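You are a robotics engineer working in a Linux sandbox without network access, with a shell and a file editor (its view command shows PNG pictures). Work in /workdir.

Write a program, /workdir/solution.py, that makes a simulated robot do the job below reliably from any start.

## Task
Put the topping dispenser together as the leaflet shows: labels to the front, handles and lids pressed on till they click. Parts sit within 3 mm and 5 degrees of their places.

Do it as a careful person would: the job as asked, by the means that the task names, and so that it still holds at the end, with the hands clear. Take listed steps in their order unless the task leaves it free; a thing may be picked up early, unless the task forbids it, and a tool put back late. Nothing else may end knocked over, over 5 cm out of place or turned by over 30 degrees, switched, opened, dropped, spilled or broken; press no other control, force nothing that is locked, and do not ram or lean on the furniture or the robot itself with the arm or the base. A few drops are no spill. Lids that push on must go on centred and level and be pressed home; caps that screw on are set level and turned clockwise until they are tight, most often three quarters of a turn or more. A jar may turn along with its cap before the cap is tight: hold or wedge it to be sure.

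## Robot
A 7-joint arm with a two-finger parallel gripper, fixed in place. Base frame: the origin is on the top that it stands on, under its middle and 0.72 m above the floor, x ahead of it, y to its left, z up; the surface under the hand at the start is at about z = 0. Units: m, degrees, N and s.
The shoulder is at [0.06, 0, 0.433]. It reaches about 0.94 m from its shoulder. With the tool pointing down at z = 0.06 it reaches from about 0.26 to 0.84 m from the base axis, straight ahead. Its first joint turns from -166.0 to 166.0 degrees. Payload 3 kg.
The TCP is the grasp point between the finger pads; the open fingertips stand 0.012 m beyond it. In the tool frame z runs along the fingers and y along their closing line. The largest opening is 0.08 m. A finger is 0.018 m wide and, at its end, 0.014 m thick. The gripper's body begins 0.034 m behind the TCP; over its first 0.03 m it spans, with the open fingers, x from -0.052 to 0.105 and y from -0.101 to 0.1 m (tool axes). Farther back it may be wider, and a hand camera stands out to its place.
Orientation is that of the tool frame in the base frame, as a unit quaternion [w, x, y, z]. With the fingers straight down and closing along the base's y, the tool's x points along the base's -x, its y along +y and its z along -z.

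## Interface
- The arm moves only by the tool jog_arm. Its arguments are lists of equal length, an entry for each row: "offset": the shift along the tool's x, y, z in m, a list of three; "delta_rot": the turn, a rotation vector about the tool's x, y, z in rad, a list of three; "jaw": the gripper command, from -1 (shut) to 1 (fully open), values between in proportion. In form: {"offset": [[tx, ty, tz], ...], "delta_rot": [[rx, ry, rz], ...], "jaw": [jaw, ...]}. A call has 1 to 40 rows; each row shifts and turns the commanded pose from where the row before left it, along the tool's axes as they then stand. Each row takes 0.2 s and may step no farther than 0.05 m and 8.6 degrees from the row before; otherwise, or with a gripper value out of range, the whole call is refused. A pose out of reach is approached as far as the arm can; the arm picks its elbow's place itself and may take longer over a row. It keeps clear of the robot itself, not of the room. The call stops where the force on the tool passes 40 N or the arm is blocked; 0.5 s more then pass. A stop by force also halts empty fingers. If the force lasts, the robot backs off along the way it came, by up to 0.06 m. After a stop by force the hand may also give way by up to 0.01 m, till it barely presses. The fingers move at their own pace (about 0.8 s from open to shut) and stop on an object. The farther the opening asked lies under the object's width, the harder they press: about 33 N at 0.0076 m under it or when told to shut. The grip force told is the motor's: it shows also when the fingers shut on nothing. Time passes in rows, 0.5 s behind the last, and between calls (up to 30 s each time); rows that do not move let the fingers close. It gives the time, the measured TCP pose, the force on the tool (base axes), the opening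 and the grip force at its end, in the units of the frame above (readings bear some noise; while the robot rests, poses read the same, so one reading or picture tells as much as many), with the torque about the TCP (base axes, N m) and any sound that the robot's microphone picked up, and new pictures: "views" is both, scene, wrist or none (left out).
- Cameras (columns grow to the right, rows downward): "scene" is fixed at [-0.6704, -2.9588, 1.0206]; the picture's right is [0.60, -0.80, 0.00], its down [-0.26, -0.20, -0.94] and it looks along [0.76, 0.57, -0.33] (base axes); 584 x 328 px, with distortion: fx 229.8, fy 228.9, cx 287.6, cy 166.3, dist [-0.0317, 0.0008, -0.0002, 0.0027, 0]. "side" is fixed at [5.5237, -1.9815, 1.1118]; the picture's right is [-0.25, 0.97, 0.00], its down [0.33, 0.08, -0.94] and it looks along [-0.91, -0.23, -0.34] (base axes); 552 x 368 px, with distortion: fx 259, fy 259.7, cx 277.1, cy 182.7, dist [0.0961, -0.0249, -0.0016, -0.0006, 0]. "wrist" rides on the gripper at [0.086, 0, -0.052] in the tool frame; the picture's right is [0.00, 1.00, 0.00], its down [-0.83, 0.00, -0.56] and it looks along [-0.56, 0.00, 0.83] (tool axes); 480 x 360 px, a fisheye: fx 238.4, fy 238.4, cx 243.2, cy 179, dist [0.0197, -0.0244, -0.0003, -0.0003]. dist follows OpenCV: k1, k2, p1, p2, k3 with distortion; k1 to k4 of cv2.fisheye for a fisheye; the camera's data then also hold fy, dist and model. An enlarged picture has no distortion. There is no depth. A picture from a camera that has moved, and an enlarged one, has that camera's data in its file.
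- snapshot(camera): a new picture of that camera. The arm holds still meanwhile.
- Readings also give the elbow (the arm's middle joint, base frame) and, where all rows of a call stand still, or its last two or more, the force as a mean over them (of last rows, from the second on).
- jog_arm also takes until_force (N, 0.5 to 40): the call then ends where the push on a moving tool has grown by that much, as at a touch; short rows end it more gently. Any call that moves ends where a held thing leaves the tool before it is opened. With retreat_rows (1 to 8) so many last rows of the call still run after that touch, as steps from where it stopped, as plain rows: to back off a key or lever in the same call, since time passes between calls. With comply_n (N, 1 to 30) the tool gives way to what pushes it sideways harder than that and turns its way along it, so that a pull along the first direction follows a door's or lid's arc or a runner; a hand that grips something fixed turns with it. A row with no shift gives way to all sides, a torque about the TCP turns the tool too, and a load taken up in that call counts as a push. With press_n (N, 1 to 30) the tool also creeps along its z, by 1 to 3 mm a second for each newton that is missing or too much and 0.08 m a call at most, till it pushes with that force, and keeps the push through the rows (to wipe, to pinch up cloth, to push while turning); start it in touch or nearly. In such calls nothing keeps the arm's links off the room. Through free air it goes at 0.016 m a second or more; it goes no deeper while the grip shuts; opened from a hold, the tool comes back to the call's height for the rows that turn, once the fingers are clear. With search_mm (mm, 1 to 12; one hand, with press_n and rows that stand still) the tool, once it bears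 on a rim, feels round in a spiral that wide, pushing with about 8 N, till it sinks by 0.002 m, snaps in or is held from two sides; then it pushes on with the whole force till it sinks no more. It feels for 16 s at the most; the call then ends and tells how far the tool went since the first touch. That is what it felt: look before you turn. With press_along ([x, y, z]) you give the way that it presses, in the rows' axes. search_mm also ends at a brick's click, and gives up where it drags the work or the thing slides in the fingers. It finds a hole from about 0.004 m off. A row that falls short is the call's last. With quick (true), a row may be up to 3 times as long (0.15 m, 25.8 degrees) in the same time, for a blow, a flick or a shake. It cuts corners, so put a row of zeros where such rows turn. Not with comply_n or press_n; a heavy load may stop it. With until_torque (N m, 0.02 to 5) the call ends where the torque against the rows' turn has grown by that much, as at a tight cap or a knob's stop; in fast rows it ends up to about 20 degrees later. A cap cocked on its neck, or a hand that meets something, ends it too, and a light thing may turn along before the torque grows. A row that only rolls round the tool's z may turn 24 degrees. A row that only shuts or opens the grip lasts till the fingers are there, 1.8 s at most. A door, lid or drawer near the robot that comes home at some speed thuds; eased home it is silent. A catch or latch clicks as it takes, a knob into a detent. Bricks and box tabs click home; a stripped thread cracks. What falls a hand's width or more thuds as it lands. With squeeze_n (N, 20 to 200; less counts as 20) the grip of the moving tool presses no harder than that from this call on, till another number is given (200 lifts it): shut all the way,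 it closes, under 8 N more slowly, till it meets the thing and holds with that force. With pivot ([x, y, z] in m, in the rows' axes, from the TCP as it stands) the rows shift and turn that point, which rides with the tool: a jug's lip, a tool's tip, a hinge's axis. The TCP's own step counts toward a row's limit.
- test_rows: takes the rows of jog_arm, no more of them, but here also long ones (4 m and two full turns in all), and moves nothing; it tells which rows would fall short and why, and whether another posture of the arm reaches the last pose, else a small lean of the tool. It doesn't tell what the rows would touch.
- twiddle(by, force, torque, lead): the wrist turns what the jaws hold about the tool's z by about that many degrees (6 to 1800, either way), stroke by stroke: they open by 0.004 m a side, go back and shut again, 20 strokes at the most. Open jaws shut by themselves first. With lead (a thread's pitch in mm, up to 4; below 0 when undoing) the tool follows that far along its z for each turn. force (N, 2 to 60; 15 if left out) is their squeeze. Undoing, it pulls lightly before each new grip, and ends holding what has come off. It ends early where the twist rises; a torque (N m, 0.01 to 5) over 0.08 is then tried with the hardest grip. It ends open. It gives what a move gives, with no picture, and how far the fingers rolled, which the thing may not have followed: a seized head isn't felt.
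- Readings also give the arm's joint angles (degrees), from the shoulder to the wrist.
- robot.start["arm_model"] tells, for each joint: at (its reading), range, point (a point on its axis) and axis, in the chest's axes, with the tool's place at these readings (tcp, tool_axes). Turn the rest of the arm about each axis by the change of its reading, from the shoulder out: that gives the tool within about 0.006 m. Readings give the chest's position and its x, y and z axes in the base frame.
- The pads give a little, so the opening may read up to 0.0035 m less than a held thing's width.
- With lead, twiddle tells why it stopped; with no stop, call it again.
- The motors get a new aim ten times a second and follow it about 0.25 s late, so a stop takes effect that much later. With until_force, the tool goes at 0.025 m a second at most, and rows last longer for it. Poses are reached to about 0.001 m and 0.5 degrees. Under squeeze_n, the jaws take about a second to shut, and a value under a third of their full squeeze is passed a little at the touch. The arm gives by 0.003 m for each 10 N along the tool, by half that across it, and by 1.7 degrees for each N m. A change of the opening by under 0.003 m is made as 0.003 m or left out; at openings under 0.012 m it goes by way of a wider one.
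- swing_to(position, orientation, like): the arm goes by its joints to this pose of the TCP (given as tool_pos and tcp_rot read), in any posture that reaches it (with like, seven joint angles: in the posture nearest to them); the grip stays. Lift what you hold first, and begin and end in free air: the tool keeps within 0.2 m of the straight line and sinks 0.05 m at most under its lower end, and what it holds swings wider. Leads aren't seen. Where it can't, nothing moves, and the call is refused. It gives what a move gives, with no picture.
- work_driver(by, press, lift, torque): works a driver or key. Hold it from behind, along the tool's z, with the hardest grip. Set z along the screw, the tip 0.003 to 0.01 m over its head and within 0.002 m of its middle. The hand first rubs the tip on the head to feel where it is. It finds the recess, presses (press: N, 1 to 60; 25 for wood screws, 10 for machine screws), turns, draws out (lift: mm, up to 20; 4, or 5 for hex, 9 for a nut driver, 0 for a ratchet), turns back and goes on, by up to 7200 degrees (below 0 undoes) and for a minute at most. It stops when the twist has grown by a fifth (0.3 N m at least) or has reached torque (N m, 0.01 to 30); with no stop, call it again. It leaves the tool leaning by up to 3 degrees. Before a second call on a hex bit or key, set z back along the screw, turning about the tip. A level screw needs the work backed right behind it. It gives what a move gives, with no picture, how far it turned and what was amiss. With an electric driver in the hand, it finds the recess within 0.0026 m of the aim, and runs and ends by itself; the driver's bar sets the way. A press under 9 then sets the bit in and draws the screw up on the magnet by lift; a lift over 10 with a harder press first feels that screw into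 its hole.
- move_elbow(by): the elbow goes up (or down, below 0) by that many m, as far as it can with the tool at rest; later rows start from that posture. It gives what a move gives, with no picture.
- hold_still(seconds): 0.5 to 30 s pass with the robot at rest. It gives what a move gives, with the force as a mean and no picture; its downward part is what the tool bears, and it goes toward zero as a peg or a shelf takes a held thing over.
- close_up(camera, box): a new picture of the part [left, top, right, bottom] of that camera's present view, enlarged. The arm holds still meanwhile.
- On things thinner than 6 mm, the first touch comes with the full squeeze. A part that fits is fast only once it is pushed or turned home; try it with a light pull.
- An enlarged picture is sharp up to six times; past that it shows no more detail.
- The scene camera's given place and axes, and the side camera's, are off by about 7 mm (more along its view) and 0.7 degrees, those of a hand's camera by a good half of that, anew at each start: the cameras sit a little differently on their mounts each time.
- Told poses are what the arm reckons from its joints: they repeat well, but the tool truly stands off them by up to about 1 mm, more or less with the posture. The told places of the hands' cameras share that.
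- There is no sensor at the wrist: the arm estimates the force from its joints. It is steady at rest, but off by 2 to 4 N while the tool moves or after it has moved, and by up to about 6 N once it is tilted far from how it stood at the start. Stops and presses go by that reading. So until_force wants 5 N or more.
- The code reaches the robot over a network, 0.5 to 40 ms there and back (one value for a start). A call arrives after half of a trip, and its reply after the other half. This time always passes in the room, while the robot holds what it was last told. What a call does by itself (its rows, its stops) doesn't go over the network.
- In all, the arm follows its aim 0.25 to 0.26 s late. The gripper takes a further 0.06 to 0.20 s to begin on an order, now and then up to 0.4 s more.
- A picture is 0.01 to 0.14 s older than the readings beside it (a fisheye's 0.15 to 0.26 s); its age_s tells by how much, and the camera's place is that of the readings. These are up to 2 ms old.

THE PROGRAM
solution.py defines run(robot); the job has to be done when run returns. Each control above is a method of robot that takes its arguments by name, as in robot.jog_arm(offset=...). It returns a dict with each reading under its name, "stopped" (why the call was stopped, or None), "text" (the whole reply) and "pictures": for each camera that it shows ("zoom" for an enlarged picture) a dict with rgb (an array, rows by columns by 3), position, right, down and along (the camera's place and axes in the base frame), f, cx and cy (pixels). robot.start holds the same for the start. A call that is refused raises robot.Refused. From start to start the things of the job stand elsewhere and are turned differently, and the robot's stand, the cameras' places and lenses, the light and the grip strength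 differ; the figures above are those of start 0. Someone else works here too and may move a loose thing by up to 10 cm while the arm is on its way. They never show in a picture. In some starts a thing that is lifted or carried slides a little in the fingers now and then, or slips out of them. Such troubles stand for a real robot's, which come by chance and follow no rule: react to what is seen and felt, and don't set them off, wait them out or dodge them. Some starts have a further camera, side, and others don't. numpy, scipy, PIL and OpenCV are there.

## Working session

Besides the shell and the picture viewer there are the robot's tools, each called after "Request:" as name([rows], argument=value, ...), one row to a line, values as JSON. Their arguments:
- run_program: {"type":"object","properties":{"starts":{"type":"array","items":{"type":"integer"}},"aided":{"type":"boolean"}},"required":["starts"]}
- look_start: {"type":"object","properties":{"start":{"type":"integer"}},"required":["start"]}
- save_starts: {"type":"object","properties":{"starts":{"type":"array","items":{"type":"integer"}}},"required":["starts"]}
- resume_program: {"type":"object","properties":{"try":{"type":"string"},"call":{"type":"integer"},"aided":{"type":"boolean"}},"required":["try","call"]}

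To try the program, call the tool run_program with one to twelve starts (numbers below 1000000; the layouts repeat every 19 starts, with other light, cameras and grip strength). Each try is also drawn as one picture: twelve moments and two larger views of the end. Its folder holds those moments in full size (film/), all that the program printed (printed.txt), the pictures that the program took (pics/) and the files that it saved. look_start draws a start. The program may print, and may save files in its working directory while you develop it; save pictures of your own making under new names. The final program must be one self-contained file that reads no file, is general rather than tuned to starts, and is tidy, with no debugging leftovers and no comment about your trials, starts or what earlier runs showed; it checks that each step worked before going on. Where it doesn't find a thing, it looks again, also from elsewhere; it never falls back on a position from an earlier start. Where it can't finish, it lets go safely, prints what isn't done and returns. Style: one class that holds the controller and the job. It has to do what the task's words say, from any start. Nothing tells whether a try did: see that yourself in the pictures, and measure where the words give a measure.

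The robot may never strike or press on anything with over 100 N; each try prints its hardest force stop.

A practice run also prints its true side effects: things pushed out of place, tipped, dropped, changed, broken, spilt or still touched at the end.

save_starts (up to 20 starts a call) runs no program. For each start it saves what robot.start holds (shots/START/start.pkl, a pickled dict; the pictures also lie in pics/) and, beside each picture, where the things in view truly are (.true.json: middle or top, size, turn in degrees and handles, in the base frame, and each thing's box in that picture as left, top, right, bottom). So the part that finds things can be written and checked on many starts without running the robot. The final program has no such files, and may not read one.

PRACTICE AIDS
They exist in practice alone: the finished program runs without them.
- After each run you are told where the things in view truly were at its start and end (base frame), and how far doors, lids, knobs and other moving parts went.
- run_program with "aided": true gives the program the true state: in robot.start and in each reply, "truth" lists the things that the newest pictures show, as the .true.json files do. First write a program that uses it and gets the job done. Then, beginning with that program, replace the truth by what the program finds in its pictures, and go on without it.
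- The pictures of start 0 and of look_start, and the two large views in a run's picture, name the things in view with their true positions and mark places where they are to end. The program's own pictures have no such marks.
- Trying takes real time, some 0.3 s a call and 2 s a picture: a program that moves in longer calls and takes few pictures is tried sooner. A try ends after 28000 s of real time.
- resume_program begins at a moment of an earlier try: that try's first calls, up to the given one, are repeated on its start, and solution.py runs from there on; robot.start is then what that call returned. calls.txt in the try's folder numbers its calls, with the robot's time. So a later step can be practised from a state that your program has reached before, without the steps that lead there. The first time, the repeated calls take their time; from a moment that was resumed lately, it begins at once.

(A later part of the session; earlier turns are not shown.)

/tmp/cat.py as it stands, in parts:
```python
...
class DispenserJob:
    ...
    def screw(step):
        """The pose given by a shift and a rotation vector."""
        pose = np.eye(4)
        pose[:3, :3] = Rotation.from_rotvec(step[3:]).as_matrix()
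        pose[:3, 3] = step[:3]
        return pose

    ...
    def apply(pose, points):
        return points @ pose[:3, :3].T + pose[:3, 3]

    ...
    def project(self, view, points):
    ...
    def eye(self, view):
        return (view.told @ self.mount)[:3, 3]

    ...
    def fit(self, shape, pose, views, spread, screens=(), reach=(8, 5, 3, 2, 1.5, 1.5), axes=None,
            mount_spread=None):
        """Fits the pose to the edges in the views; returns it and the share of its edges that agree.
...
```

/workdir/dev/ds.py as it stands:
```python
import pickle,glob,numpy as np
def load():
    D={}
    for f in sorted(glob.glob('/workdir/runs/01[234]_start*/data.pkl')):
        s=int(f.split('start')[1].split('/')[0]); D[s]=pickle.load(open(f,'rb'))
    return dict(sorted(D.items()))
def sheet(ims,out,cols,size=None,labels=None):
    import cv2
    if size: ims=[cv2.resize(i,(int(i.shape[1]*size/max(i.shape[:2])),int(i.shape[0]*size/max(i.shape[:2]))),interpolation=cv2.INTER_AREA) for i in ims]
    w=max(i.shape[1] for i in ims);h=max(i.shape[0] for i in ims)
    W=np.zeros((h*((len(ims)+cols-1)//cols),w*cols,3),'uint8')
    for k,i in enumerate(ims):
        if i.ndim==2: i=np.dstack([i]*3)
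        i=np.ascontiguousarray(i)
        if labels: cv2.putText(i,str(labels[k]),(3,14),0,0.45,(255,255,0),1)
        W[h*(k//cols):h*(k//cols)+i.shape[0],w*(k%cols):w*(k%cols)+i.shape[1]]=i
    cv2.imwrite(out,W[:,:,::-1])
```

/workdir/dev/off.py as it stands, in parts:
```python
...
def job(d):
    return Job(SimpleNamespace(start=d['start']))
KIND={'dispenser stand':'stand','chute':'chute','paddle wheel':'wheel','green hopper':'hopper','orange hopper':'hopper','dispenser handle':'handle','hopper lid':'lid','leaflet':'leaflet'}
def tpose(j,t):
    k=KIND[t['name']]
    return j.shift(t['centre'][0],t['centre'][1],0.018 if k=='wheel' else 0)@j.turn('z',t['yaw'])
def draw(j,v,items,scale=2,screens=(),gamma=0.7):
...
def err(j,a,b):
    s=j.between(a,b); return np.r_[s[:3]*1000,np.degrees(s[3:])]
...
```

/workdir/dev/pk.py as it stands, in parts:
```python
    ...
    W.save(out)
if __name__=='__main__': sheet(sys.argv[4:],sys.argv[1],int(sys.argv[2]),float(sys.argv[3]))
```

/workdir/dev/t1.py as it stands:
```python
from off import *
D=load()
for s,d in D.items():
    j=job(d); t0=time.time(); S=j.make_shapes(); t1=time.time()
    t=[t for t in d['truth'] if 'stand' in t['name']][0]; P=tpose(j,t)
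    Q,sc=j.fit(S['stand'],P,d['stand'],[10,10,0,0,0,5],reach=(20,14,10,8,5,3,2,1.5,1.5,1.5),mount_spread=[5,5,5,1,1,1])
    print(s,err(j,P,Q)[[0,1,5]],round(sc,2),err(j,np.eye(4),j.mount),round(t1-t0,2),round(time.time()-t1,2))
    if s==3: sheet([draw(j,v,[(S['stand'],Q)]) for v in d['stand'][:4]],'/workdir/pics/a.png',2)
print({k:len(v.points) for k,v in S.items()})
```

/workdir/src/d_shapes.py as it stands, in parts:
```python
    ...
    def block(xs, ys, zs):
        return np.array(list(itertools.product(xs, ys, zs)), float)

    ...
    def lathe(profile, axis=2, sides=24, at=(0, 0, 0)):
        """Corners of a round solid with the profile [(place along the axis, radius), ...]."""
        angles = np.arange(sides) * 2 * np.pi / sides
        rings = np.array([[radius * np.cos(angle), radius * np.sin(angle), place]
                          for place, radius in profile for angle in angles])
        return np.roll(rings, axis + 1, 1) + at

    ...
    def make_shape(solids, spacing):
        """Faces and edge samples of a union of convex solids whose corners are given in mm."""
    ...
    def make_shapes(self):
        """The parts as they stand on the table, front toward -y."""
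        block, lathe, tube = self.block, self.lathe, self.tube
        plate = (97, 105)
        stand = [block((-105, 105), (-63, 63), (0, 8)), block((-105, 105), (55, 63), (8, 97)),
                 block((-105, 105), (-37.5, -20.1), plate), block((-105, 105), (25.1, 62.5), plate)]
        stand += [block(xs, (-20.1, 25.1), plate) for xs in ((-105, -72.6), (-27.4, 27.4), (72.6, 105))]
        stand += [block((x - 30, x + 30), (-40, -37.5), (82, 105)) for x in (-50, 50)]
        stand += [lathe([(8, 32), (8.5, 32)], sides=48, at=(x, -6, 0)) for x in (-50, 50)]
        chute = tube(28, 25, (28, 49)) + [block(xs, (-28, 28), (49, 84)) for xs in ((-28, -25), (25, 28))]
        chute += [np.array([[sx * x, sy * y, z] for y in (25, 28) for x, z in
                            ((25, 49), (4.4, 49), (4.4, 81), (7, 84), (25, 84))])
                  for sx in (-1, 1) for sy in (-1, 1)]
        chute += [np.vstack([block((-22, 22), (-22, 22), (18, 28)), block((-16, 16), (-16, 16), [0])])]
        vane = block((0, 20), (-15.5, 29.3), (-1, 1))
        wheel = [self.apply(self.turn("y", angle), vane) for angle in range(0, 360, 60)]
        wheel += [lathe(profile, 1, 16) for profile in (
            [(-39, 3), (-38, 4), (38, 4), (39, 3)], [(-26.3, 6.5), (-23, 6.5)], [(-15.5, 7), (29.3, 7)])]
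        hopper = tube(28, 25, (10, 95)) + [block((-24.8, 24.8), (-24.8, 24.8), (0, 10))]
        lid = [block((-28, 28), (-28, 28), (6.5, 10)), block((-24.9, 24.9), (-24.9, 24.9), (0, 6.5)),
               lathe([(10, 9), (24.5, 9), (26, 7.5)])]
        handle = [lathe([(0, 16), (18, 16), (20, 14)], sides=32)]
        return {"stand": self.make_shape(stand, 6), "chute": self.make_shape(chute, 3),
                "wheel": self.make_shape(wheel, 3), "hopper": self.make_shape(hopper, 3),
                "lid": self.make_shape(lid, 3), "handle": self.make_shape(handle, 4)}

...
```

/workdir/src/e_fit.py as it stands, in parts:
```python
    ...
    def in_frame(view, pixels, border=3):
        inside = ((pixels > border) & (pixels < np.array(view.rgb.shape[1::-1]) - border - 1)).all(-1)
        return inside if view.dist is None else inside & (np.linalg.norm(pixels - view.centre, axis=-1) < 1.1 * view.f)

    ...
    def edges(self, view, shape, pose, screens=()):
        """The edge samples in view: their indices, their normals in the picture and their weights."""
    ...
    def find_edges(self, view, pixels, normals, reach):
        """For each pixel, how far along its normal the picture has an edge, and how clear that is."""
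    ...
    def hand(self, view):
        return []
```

View /workdir/pics/a.png

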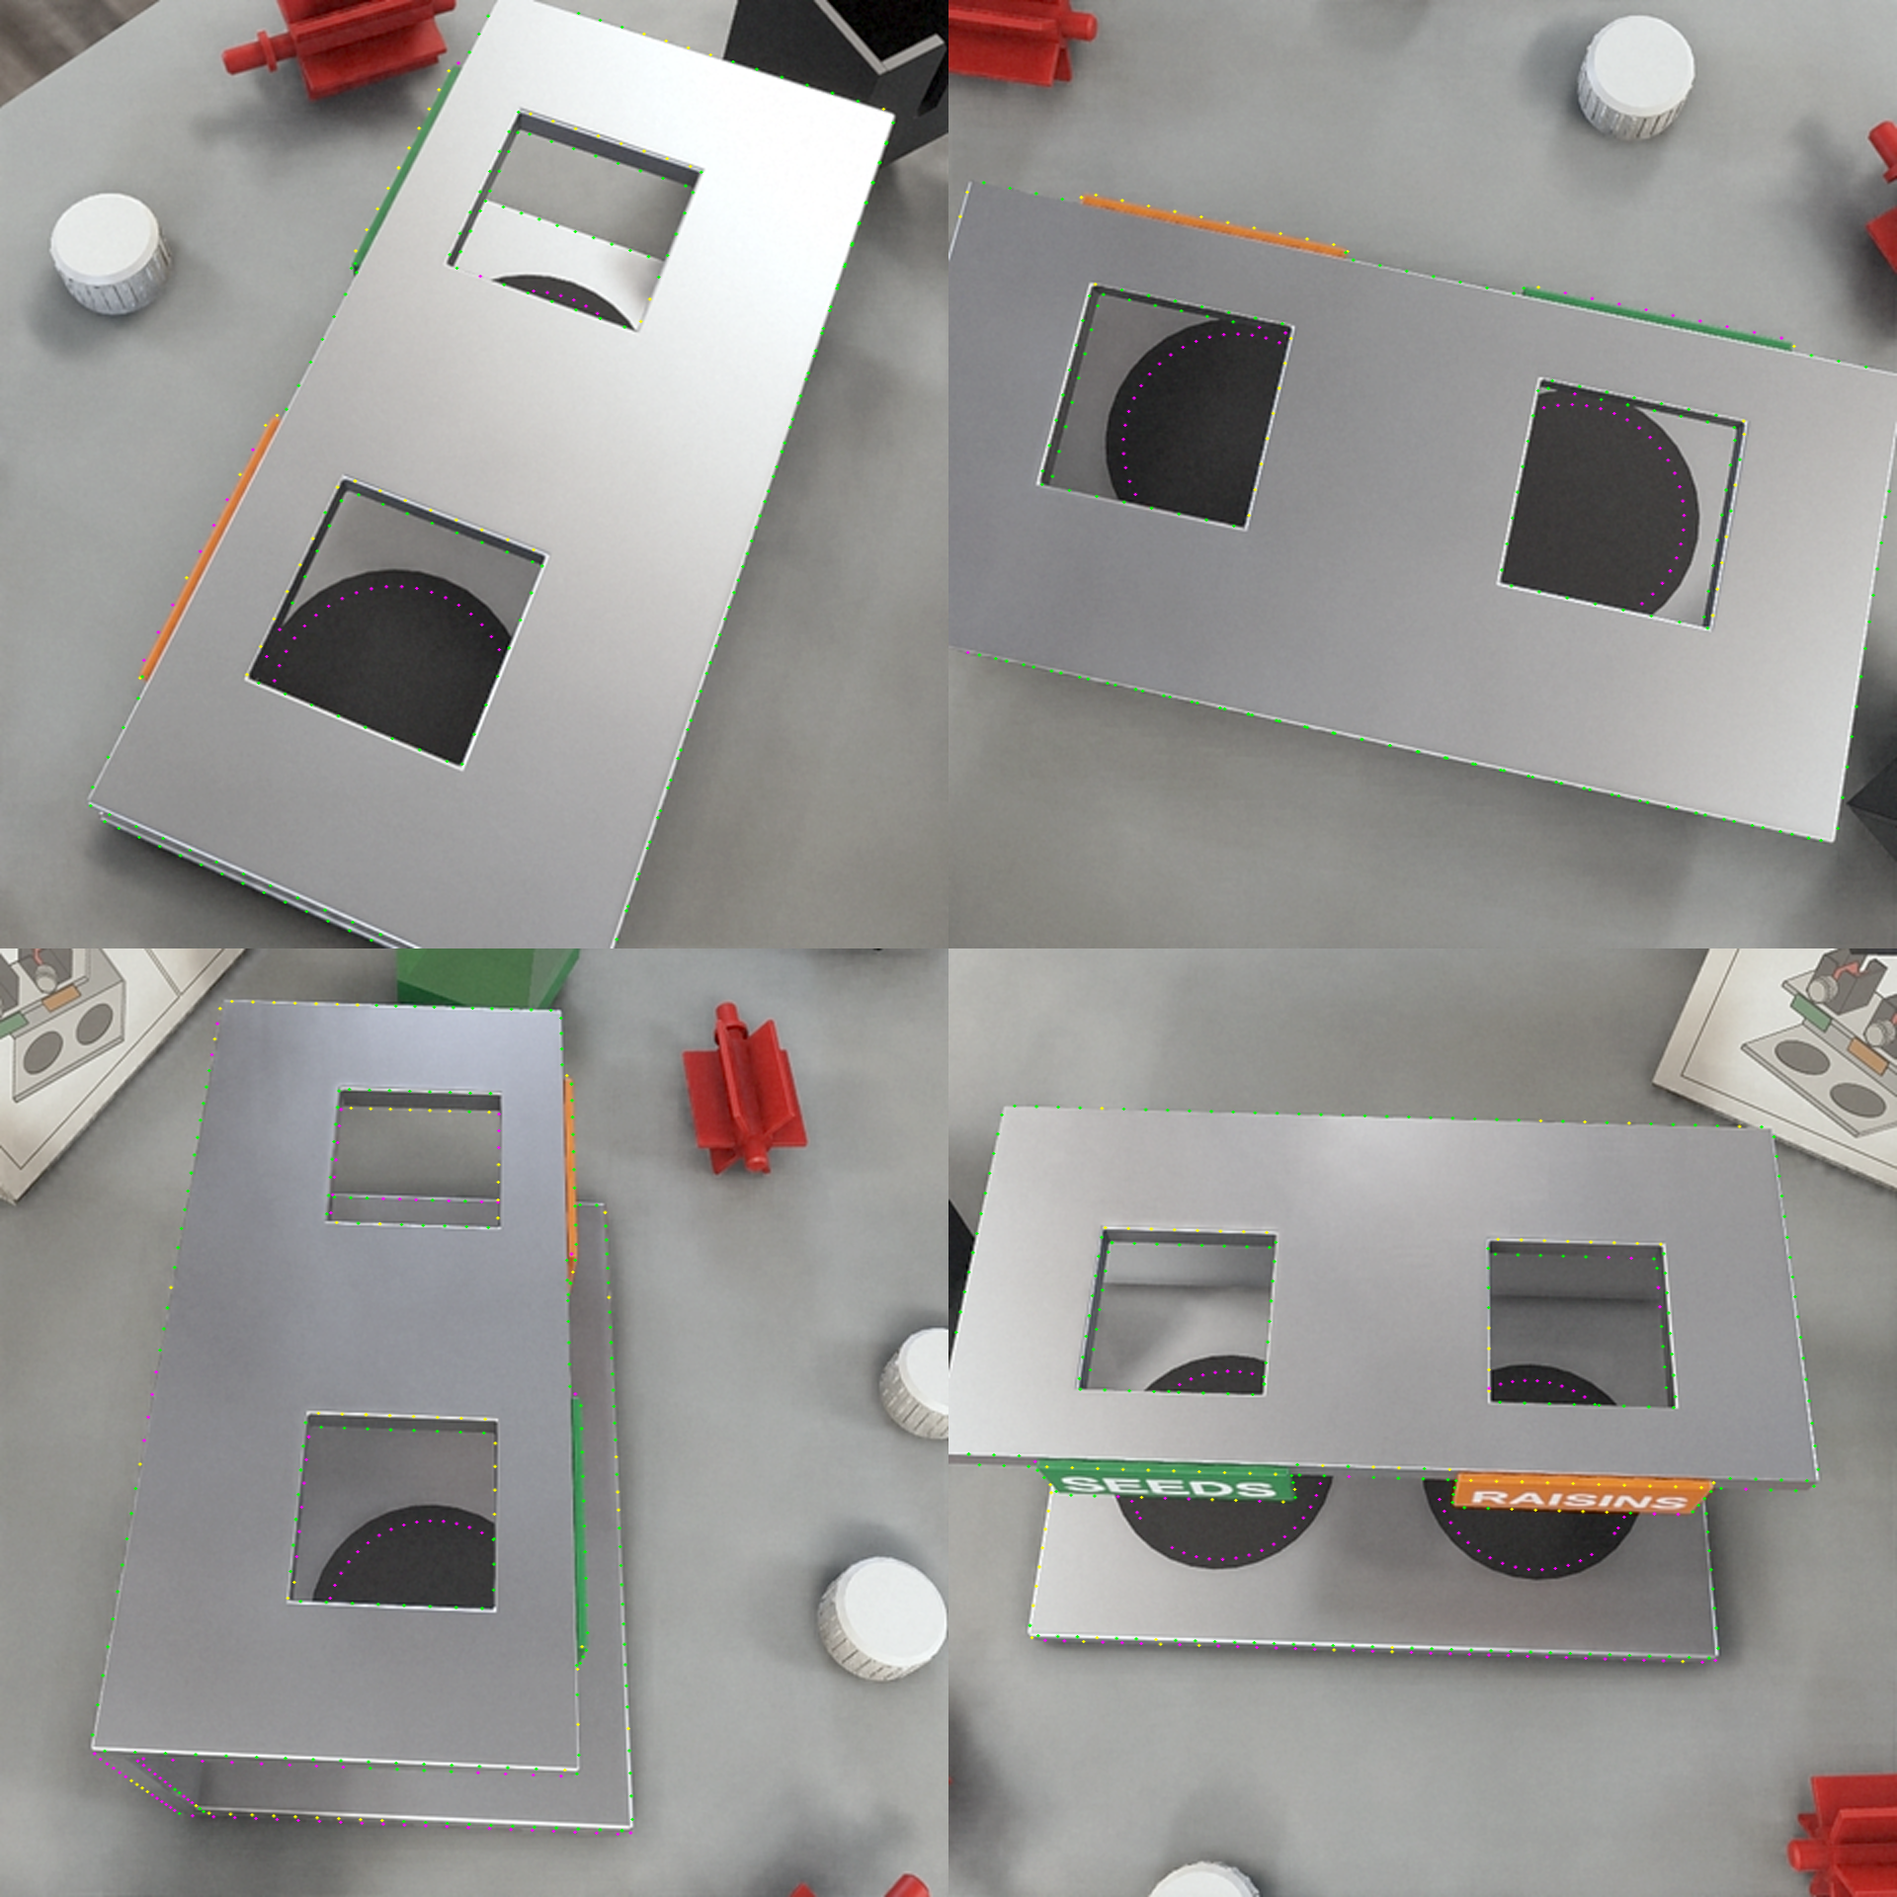

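```bash
cd /workdir/dev && cat > dims.py <<'EOF'
from off import *
import collections
def keyof(n,p,kind):
    a=int(np.argmax(abs(n)))
    if abs(n[a])>0.99999: return ('xyz'[a], int(np.sign(n[a])), round(p[a]*1000,1))
    return None
def refine(items,shape,keyfn,dof=range(6),prior=None):
    """items: (job, view, pose, screens). per-face offsets with per-view free pose"""
    keys={}; K=[[keys.setdefault(keyfn(n,p),len(keys)) for n in ns] for ns,p in zip(shape.normals,shape.points)]; K=np.array(K)
    H=np.zeros((len(keys),)*2); g=np.zeros(len(keys)); cnt=np.zeros(len(keys)); rms=[]
    for j,v,P,scr in items:
        idx,nn,w=j.edges(v,shape,P,[*scr,*j.hand(v)])
        if len(idx)<10: continue
        pts=shape.points[idx]; base=j.project(v,j.apply(P,pts)); m,c=j.find_edges(v,base,nn,2.0)
        w=w*c/(1+(m/1.5)**2)**2
        d=lambda q:((j.project(v,j.apply(P,q))-base)*nn).sum(1)
        A=np.stack([d(j.apply(j.screw(1e-5*np.eye(6)[k]),pts))/1e-5 for k in dof],1)
        B=np.zeros((len(idx),len(keys))); N=shape.normals[idx]; ok=np.prod(N,1).sum(1)<0.8
        for r in range(2):
            u=np.where(ok[:,None],np.linalg.pinv(N)[:,:,r],N[:,r]/2)
            np.add.at(B,(np.arange(len(idx)),K[idx,r]),d(pts+1e-5*u)/1e-2)
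            np.add.at(cnt,K[idx,r],w)
        sw=np.sqrt(w); A*=sw[:,None];B*=sw[:,None];mm=m*sw
        if prior is not None:
            A=np.vstack([A,np.diag(3/np.array(prior))]);B=np.vstack([B,np.zeros((len(dof),len(keys)))]);mm=np.r_[mm,np.zeros(len(dof))]
        Q,_=np.linalg.qr(A); B-=Q@(Q.T@B); mm=mm-Q@(Q.T@mm); H+=B.T@B; g+=B.T@mm; rms.append(np.sqrt((mm**2).sum()/w.sum()))
    lam=np.median(np.diag(H))*0.01
    x=np.linalg.solve(H+lam*np.eye(len(keys)),g)
    print('rms',np.mean(rms))
    for k in sorted(keys,key=str):
        if cnt[keys[k]]>cnt.max()*0.004: print(k,'out by %.2f'%x[keys[k]],'n %.0f'%cnt[keys[k]])
if __name__=='__main__':
    D=load(); items=[]; res=[]
    for s,d in D.items():
        j=job(d); S=j.make_shapes()
        t=[t for t in d['truth'] if 'stand' in t['name']][0]; P=tpose(j,t)
        Q,sc=j.fit(S['stand'],P,d['stand'],[10,10,0,0,0,5],reach=(20,14,10,8,5,3,2,1.5,1.5,1.5),mount_spread=[8,8,8,1,1,1])
        for v in d['stand']:
            R,sc=j.fit(S['stand'],Q,[v],[2,2,2,1,1,1],reach=(3,2,1.5,1.5)); items.append((j,v,R,[])); res.append(np.r_[err(j,Q,R),sc])
    print(np.mean(res,0),np.std(res,0))
    refine(items,S['stand'],lambda n,p:('disc',n.round(0)[2]) if abs(p[2]-0.0065)<0.0021 and np.hypot(abs(p[0])-.05,p[1]+.006)<0.04 else keyof(n,p,''),prior=[.001]*3+[.003]*3)
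EOF
sed -i 's/block((-105, 105), (-63, 63), (0, 8)), block((-105, 105), (55, 63), (8, 97))/block((-105, 105), (-63, 63), (0, 6)), block((-105, 105), (53, 61), (6, 97))/; s/lathe(\[(8, 32), (8.5, 32)\], sides=48, at=(x, -6, 0))/lathe([(6, 36), (6.5, 36)], sides=48, at=(x, -6, 0))/' ../src/d_shapes.py && python3 dims.py; python3 t1.py >/dev/null
```

```text
[ 0.05 -0.31 -0.21 -0.2  -0.02 -0.    0.81] [0.64 0.65 0.69 0.35 0.33 0.11 0.06]
rms 0.5126047970225455
('disc', np.float64(-0.0)) out by 0.04 n 8127
('disc', np.float64(1.0)) out by 1.07 n 8095
('x', -1, np.float64(-105.0)) out by 0.25 n 22984
('x', -1, np.float64(-27.4)) out by 0.22 n 8728
('x', -1, np.float64(-80.0)) out by 0.10 n 997
('x', -1, np.float64(20.0)) out by -0.14 n 1035
('x', -1, np.float64(72.6)) out by -0.09 n 9755
('x', 1, np.float64(-20.0)) out by -0.18 n 895
('x', 1, np.float64(-72.6)) out by -0.13 n 9480
('x', 1, np.float64(105.0)) out by 0.24 n 21618
('x', 1, np.float64(27.4)) out by 0.20 n 9389
('x', 1, np.float64(80.0)) out by 0.10 n 1024
('y', -1, np.float64(-37.5)) out by 0.32 n 16108
('y', -1, np.float64(-40.0)) out by 0.14 n 20800
('y', -1, np.float64(-63.0)) out by 0.40 n 22149
('y', -1, np.float64(25.1)) out by 0.28 n 17770
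('y', 1, np.float64(-20.1)) out by -0.10 n 20801
('y', 1, np.float64(-37.5)) out by -0.31 n 784
('y', 1, np.float64(61.0)) out by -0.02 n 592
('y', 1, np.float64(62.5)) out by -0.03 n 39882
('y', 1, np.float64(63.0)) out by -0.01 n 10198
('z', -1, np.float64(0.0)) out by -1.31 n 24660
('z', -1, np.float64(82.0)) out by 0.04 n 7963
('z', -1, np.float64(97.0)) out by 0.15 n 53002
('z', 1, np.float64(105.0)) out by -0.88 n 119802
('z', 1, np.float64(6.0)) out by 0.07 n 20528
```

View /workdir/pics/a.png

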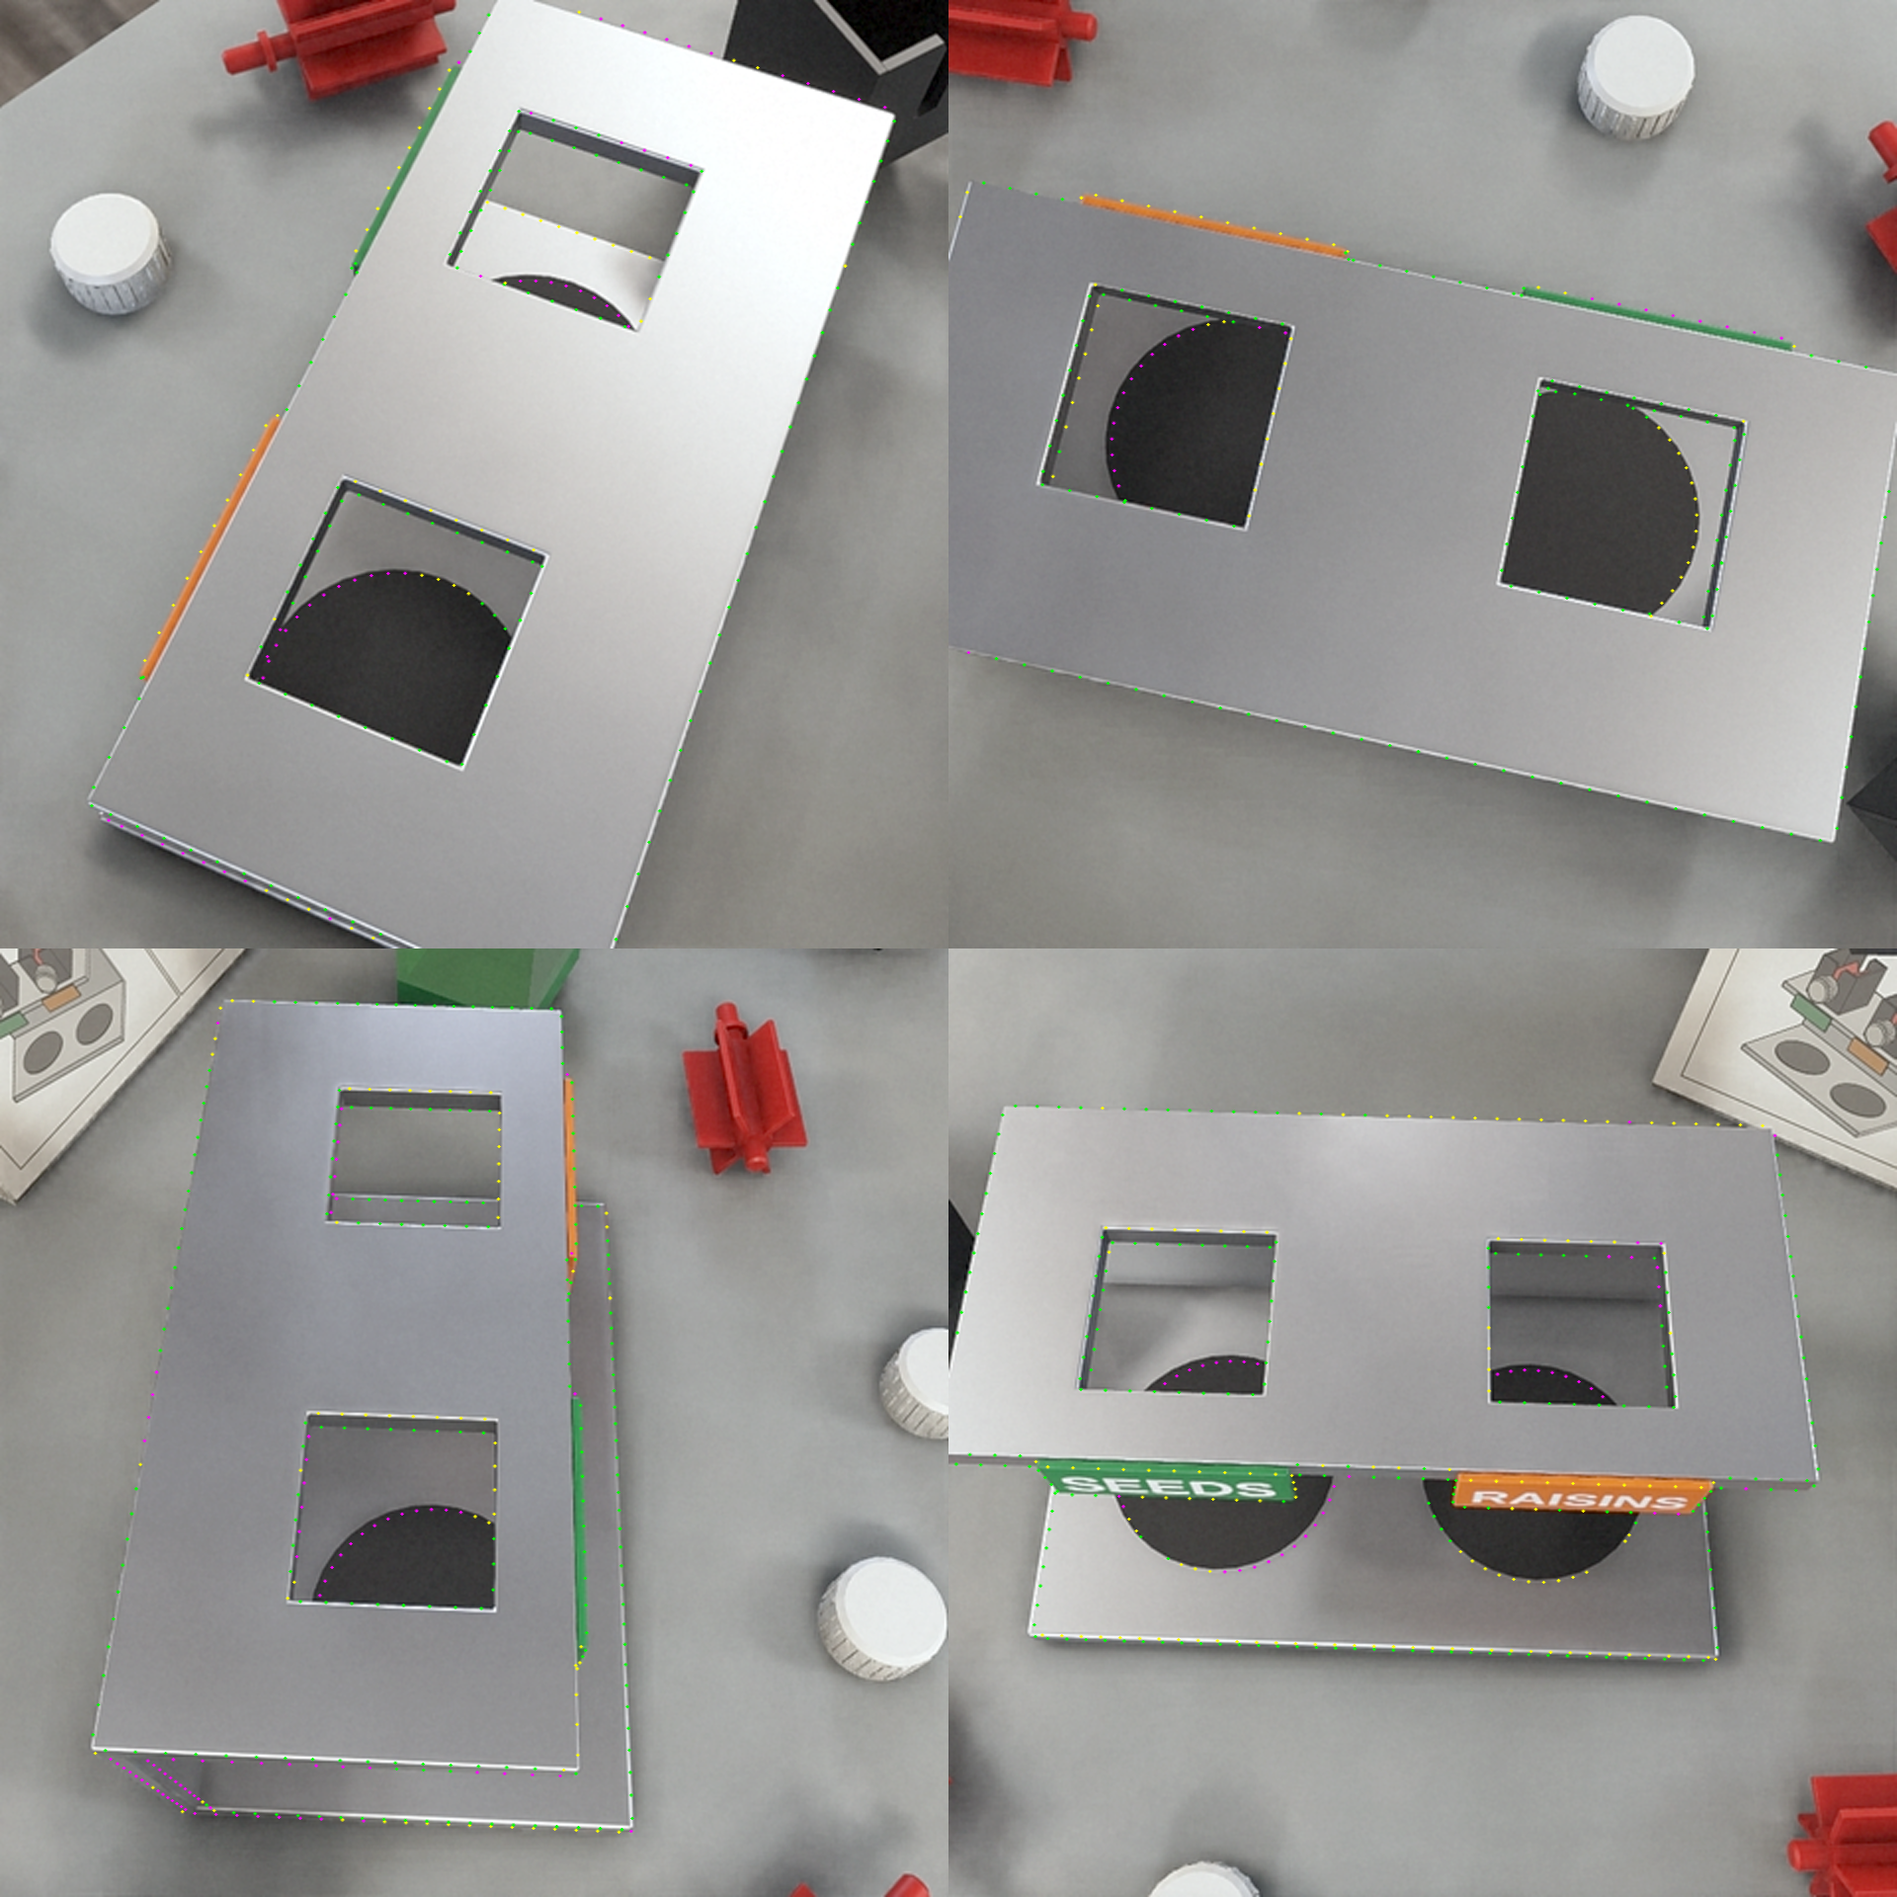

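```bash
cd /workdir/dev && python3 - <<'EOF'
import re
s=open('dims.py').read()
s=s.replace("('disc',n.round(0)[2]) if abs(p[2]-0.0065)<0.0021 and np.hypot(abs(p[0])-.05,p[1]+.006)<0.04","('disc',int(round(n[2])),int(round(n[1]*.7))) if abs(p[2]-0.008)<0.0031 and np.hypot(abs(p[0])-.05,p[1]+.006)<0.04")
open('dims.py','w').write(s)
s=open('../src/d_shapes.py').read()
s=s.replace("block((-105, 105), (-63, 63), (0, 6)), block((-105, 105), (53, 61), (6, 97))","block((-105, 105), (-63, 63), (0, 8)), block((-105, 105), (55, 63), (8, 97))")
s=s.replace("lathe([(6, 36), (6.5, 36)], sides=48, at=(x, -6, 0))","lathe([(8, 36), (8.2, 36)], sides=48, at=(x, -5, 0))")
s=s.replace("(-37.5, -20.1), plate), block((-105, 105), (25.1, 62.5)","(-37.5, -20), plate), block((-105, 105), (25, 63)").replace("block(xs, (-20.1, 25.1), plate) for xs in ((-105, -72.6), (-27.4, 27.4), (72.6, 105))","block(xs, (-20, 25), plate) for xs in ((-105, -72.5), (-27.5, 27.5), (72.5, 105))")
open('../src/d_shapes.py','w').write(s)
EOF
python3 dims.py
```

```text
[-0.01 -0.36 -0.39 -0.2   0.02 -0.02  0.84] [0.56 0.59 0.77 0.27 0.29 0.1  0.06]
rms 0.49974023578046445
('disc', 0, -1) out by 0.25 n 4036
('disc', 0, 0) out by 0.18 n 5592
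('disc', 0, 1) out by 0.15 n 2671
('disc', 1, 0) out by 0.85 n 12281
('x', -1, np.float64(-105.0)) out by 0.15 n 26193
('x', -1, np.float64(-27.5)) out by 0.13 n 9025
('x', -1, np.float64(-80.0)) out by 0.04 n 975
('x', -1, np.float64(20.0)) out by -0.12 n 1040
('x', -1, np.float64(72.5)) out by -0.11 n 8434
('x', 1, np.float64(-20.0)) out by -0.15 n 890
('x', 1, np.float64(-72.5)) out by -0.13 n 8818
('x', 1, np.float64(105.0)) out by 0.16 n 24636
('x', 1, np.float64(27.5)) out by 0.13 n 8785
('x', 1, np.float64(80.0)) out by 0.04 n 1055
('y', -1, np.float64(-37.5)) out by -0.04 n 17087
('y', -1, np.float64(-40.0)) out by -0.24 n 19531
('y', -1, np.float64(-63.0)) out by -0.02 n 22139
('y', -1, np.float64(25.0)) out by -0.12 n 20106
('y', 1, np.float64(-20.0)) out by 0.21 n 20670
('y', 1, np.float64(-37.5)) out by 0.01 n 787
('y', 1, np.float64(63.0)) out by -0.01 n 37944
('z', -1, np.float64(0.0)) out by -0.91 n 23930
('z', -1, np.float64(82.0)) out by -0.34 n 7461
('z', -1, np.float64(97.0)) out by -0.37 n 40086
('z', 1, np.float64(105.0)) out by -0.51 n 121542
('z', 1, np.float64(8.0)) out by -0.05 n 22924
```

```bash
cd /workdir/dev && sed -i 's/lathe(\[(8, 36), (8.2, 36)\]/lathe([(8, 36), (9, 36)]/' ../src/d_shapes.py && cat > cal.py <<'EOF'
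from off import *
import pickle
D=load(); M={}
for s,d in D.items():
    j=job(d); S=j.make_shapes()
    t=[t for t in d['truth'] if 'stand' in t['name']][0]; P=tpose(j,t)
    Q,sc=j.fit(S['stand'],P,d['stand'],[10,10,0,0,0,5],reach=(20,14,10,8,5,3,2,1.5,1.5,1.5),mount_spread=[8,8,8,1,1,1])
    e0=err(j,P,Q)[[0,1,5]]
    Q,sc=j.fit(S['stand'],Q,d['stand']+d['wide']+[v for t,v in d['look'] if 'stand' in t['name']],[10,10,0,0,0,5],reach=(3,2,1.5,1.5,1.5),mount_spread=[8,8,8,1,1,1])
    M[s]=j.mount; print(s,e0,err(j,P,Q)[[0,1,5]],round(sc,2),err(j,np.eye(4),j.mount))
pickle.dump(M,open('mounts.pkl','wb'))
EOF
python3 cal.py; cat > t2.py <<'EOF'
from off import *
import pickle,collections
D=load(); M=pickle.load(open('mounts.pkl','rb')); R=collections.defaultdict(list)
for s,d in D.items():
    j=job(d); S=j.make_shapes(); j.mount=M[s]
    for t in d['truth']:
        k=KIND.get(t['name'])
        if k in (None,'stand','leaflet'): continue
        for v in d['wide']:
            p=j.project(v,j.apply(tpose(j,t),S[k].corners))
            if not j.in_frame(v,p).all() or p[:,1].max()>240: continue
            m=np.zeros(v.rgb.shape[:2],'uint8'); cv2.fillConvexPoly(m,cv2.convexHull(p.round().astype('int32')),1)
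            i=cv2.erode(m,np.ones((3,3)))>0; o=(cv2.dilate(m,np.ones((15,15)))>0)&~(cv2.dilate(m,np.ones((5,5)))>0)
            a=np.median(v.rgb[i],0); b=np.median(v.rgb[o],0)
            h=cv2.cvtColor(np.float32([[a]])/255,cv2.COLOR_RGB2HSV)[0,0]; hb=cv2.cvtColor(np.float32([[b]])/255,cv2.COLOR_RGB2HSV)[0,0]
            R[t['name']].append([(h[0]+60)%360-60,h[1],h[2],a.mean()/b.mean(),hb[1],hb[2]])
for k,r in R.items():
    print(k,len(r)); print(np.percentile(r,[0,3,15,50,85,97,100],axis=0).T)
EOF
python3 t2.py
```

```text
0 [ 0.2   0.28 -0.19] [ 0.24  0.3  -0.24] 0.81 [ 5.69  2.21 11.53  0.2  -0.3   0.66]
1 [ 0.24  0.41 -0.38] [ 0.25  0.34 -0.6 ] 0.83 [ 0.67  2.86 -3.59 -0.11 -0.    0.24]
2 [0.74 0.32 0.08] [0.72 0.34 0.26] 0.77 [ 1.13 -1.93  0.49 -0.06  0.16 -0.2 ]
3 [ 0.24  1.29 -1.02] [ 0.18  1.26 -0.52] 0.76 [-0.77  0.19  1.61 -0.03 -0.05 -0.04]
4 [ 0.69 -0.48  0.63] [ 0.66 -0.65  0.02] 0.81 [ 1.29 -0.36 -2.02  0.08 -0.57 -0.34]
5 [-0.24  0.02 -0.52] [-0.25  0.01 -0.32] 0.83 [ 2.73  1.52 -0.97  0.06 -0.25  0.83]
6 [0.52 1.09 0.33] [0.51 1.17 0.3 ] 0.85 [  3.53  -0.11 -11.67   0.02  -0.22  -0.1 ]
7 [-0.27  0.71  0.59] [-0.29  0.77  0.48] 0.77 [ 0.97 -0.94  0.29 -0.42 -0.13 -0.74]
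8 [0.46 0.79 1.37] [0.45 0.74 1.1 ] 0.8 [ -1.89   3.44 -12.6   -0.26   0.71  -0.28]
9 [-1.    0.61 -0.67] [-0.97  0.63 -0.58] 0.85 [ 2.47 -3.05 -1.28  0.52  0.03  0.54]
10 [-0.31 -0.42 -0.49] [-0.24 -0.35 -0.65] 0.81 [ 2.18 -0.18  3.13  0.33 -0.18  0.31]
11 [-0.44  0.5  -0.5 ] [-0.56  0.27 -0.29] 0.73 [-0.16  0.47  1.02  0.25 -0.21  0.56]
12 [ 0.39  0.34 -0.26] [0.29 0.44 0.1 ] 0.79 [-0.11  5.57  6.46 -0.13 -0.12  0.7 ]
13 [ 0.83  0.02 -0.28] [ 0.9   0.01 -0.33] 0.85 [-5.54 -1.3   3.73  0.05  0.15  0.28]
14 [0.31 0.97 0.19] [0.36 0.96 0.01] 0.83 [-0.45  2.33 -8.41 -0.21  0.12  0.11]
15 [-0.23  0.22 -1.48] [-0.28  0.24 -1.25] 0.82 [ 0.41 -1.66 -3.1   0.13 -0.34  0.7 ]
16 [-0.43  1.12 -0.17] [-0.52  1.06 -0.3 ] 0.77 [-1.77  2.7   2.84  0.57  0.08  0.19]
17 [ 0.15  0.15 -0.54] [ 0.12  0.07 -0.39] 0.8 [-0.36 -3.19  2.25  0.17  0.13  0.22]
18 [ 1.37  0.18 -0.  ] [ 1.38  0.17 -0.26] 0.84 [ 1.24 -0.59  6.28  0.03 -0.37 -0.26]
chute 118
[[-60.     0.     0.    30.    60.   210.   240.  ]
 [  0.     0.     0.     0.12   0.22   0.33   0.4 ]
 [  0.01   0.01   0.02   0.04   0.08   0.12   0.13]
 [  0.02   0.03   0.04   0.11   0.17   0.22   0.4 ]
 [  0.02   0.03   0.05   0.11   0.17   0.25   0.34]
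 [  0.2    0.25   0.35   0.45   0.57   0.65   0.71]]
paddle wheel 127
[[ -0.43   0.34   1.42   2.33   3.44   5.14 100.24]
 [  0.39   0.66   0.75   0.81   0.84   0.87   0.88]
 [  0.22   0.25   0.33   0.44   0.52   0.61   0.65]
 [  0.26   0.29   0.34   0.4    0.46   0.51   0.59]
 [  0.     0.01   0.04   0.09   0.14   0.18   0.24]
 [  0.25   0.32   0.45   0.55   0.67   0.76   0.87]]
green hopper 44
[[104.21 107.56 111.31 116.88 123.79 125.56 126.25]
 [  0.34   0.36   0.39   0.46   0.5    0.54   0.55]
 [  0.2    0.24   0.28   0.35   0.42   0.48   0.53]
 [  0.42   0.47   0.54   0.6    0.69   0.76   0.78]
 [  0.01   0.01   0.04   0.07   0.14   0.18   0.21]
 [  0.24   0.24   0.36   0.44   0.51   0.55   0.59]]
orange hopper 62
[[10.   12.   21.09 24.99 27.15 28.92 31.15]
 [ 0.54  0.58  0.62  0.7   0.76  0.79  0.85]
 [ 0.26  0.28  0.42  0.53  0.61  0.65  0.69]
 [ 0.38  0.47  0.59  0.69  0.91  1.02  1.1 ]
 [ 0.01  0.03  0.06  0.11  0.18  0.22  0.25]
 [ 0.24  0.28  0.35  0.47  0.6   0.67  0.75]]
dispenser handle 137
[[  7.27  25.74  34.11  45.    56.79 136.98 169.09]
 [  0.01   0.02   0.04   0.08   0.13   0.23   0.7 ]
 [  0.26   0.5    0.67   0.84   0.92   0.98   1.  ]
 [  0.76   0.9    1.25   1.62   1.84   2.09   2.85]
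 [  0.01   0.02   0.04   0.09   0.13   0.22   0.39]
 [  0.19   0.3    0.43   0.52   0.62   0.71   0.73]]
hopper lid 113
[[-60.   -60.     0.    30.    40.   199.2  240.  ]
 [  0.     0.     0.05   0.11   0.19   0.26   0.32]
 [  0.04   0.06   0.07   0.13   0.29   0.44   0.64]
 [  0.13   0.14   0.15   0.22   0.42   0.57   0.72]
 [  0.01   0.02   0.05   0.09   0.13   0.2    0.24]
 [  0.28   0.34   0.45   0.59   0.72   0.8    0.88]]
```

```bash
cd /workdir/dev && cat > t3.py <<'EOF'
from off import *
import pickle,collections
D=load(); M=pickle.load(open('mounts.pkl','rb')); ims=[]
for s,d in D.items():
    j=job(d); j.mount=M[s]
    for t in d['truth']:
        if t['name']!='leaflet': continue
        print(s,t)
        sh=j.make_shape([np.array([[x,y,z] for x in(-210,210) for y,z in ((-96,0),(-94,0),(38,265),(40,265))])],8)
        if s in(0,3,12,9):
            ims+=[draw(j,v,[(sh,tpose(j,t))],scale=1.3,gamma=1) for v in d['wide'][2:]+[v for tt,v in d['look'] if tt is t]]
sheet(ims,'../pics/a.png',3,620)
EOF
python3 t3.py
```

```text
0 {'name': 'leaflet', 'centre': [0.377, 0.24, 0.133], 'size': [0.42, 0.193, 0.265], 'yaw': 45.0, 'tilt': 0, 'foot_top_z': [0.0, 0.265]}
1 {'name': 'leaflet', 'centre': [0.36, 0.241, 0.133], 'size': [0.42, 0.193, 0.265], 'yaw': 59.0, 'tilt': 0, 'foot_top_z': [0.0, 0.265]}
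3 {'name': 'leaflet', 'centre': [0.107, 0.475, 0.133], 'size': [0.42, 0.193, 0.265], 'yaw': 88.0, 'tilt': 0, 'foot_top_z': [0.0, 0.265]}
4 {'name': 'leaflet', 'centre': [0.094, 0.463, 0.133], 'size': [0.42, 0.193, 0.265], 'yaw': 98.0, 'tilt': 0, 'foot_top_z': [0.0, 0.265]}
5 {'name': 'leaflet', 'centre': [-0.028, 0.485, 0.133], 'size': [0.42, 0.193, 0.265], 'yaw': 99.0, 'tilt': 0, 'foot_top_z': [0.0, 0.265]}
6 {'name': 'leaflet', 'centre': [0.369, 0.307, 0.133], 'size': [0.42, 0.193, 0.265], 'yaw': 53.0, 'tilt': 0, 'foot_top_z': [0.0, 0.265]}
8 {'name': 'leaflet', 'centre': [0.061, 0.458, 0.133], 'size': [0.42, 0.193, 0.265], 'yaw': 93.0, 'tilt': 0, 'foot_top_z': [0.0, 0.265]}
9 {'name': 'leaflet', 'centre': [0.091, 0.451, 0.133], 'size': [0.42, 0.193, 0.265], 'yaw': 91.0, 'tilt': 0, 'foot_top_z': [0.0, 0.265]}
10 {'name': 'leaflet', 'centre': [0.097, 0.474, 0.133], 'size': [0.42, 0.193, 0.265], 'yaw': 102.0, 'tilt': 0, 'foot_top_z': [0.0, 0.265]}
12 {'name': 'leaflet', 'centre': [0.337, 0.241, 0.133], 'size': [0.42, 0.193, 0.265], 'yaw': 57.0, 'tilt': 0, 'foot_top_z': [0.0, 0.265]}
18 {'name': 'leaflet', 'centre': [0.044, 0.453, 0.133], 'size': [0.42, 0.193, 0.265], 'yaw': 90.0, 'tilt': 0, 'foot_top_z': [0.0, 0.265]}
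```

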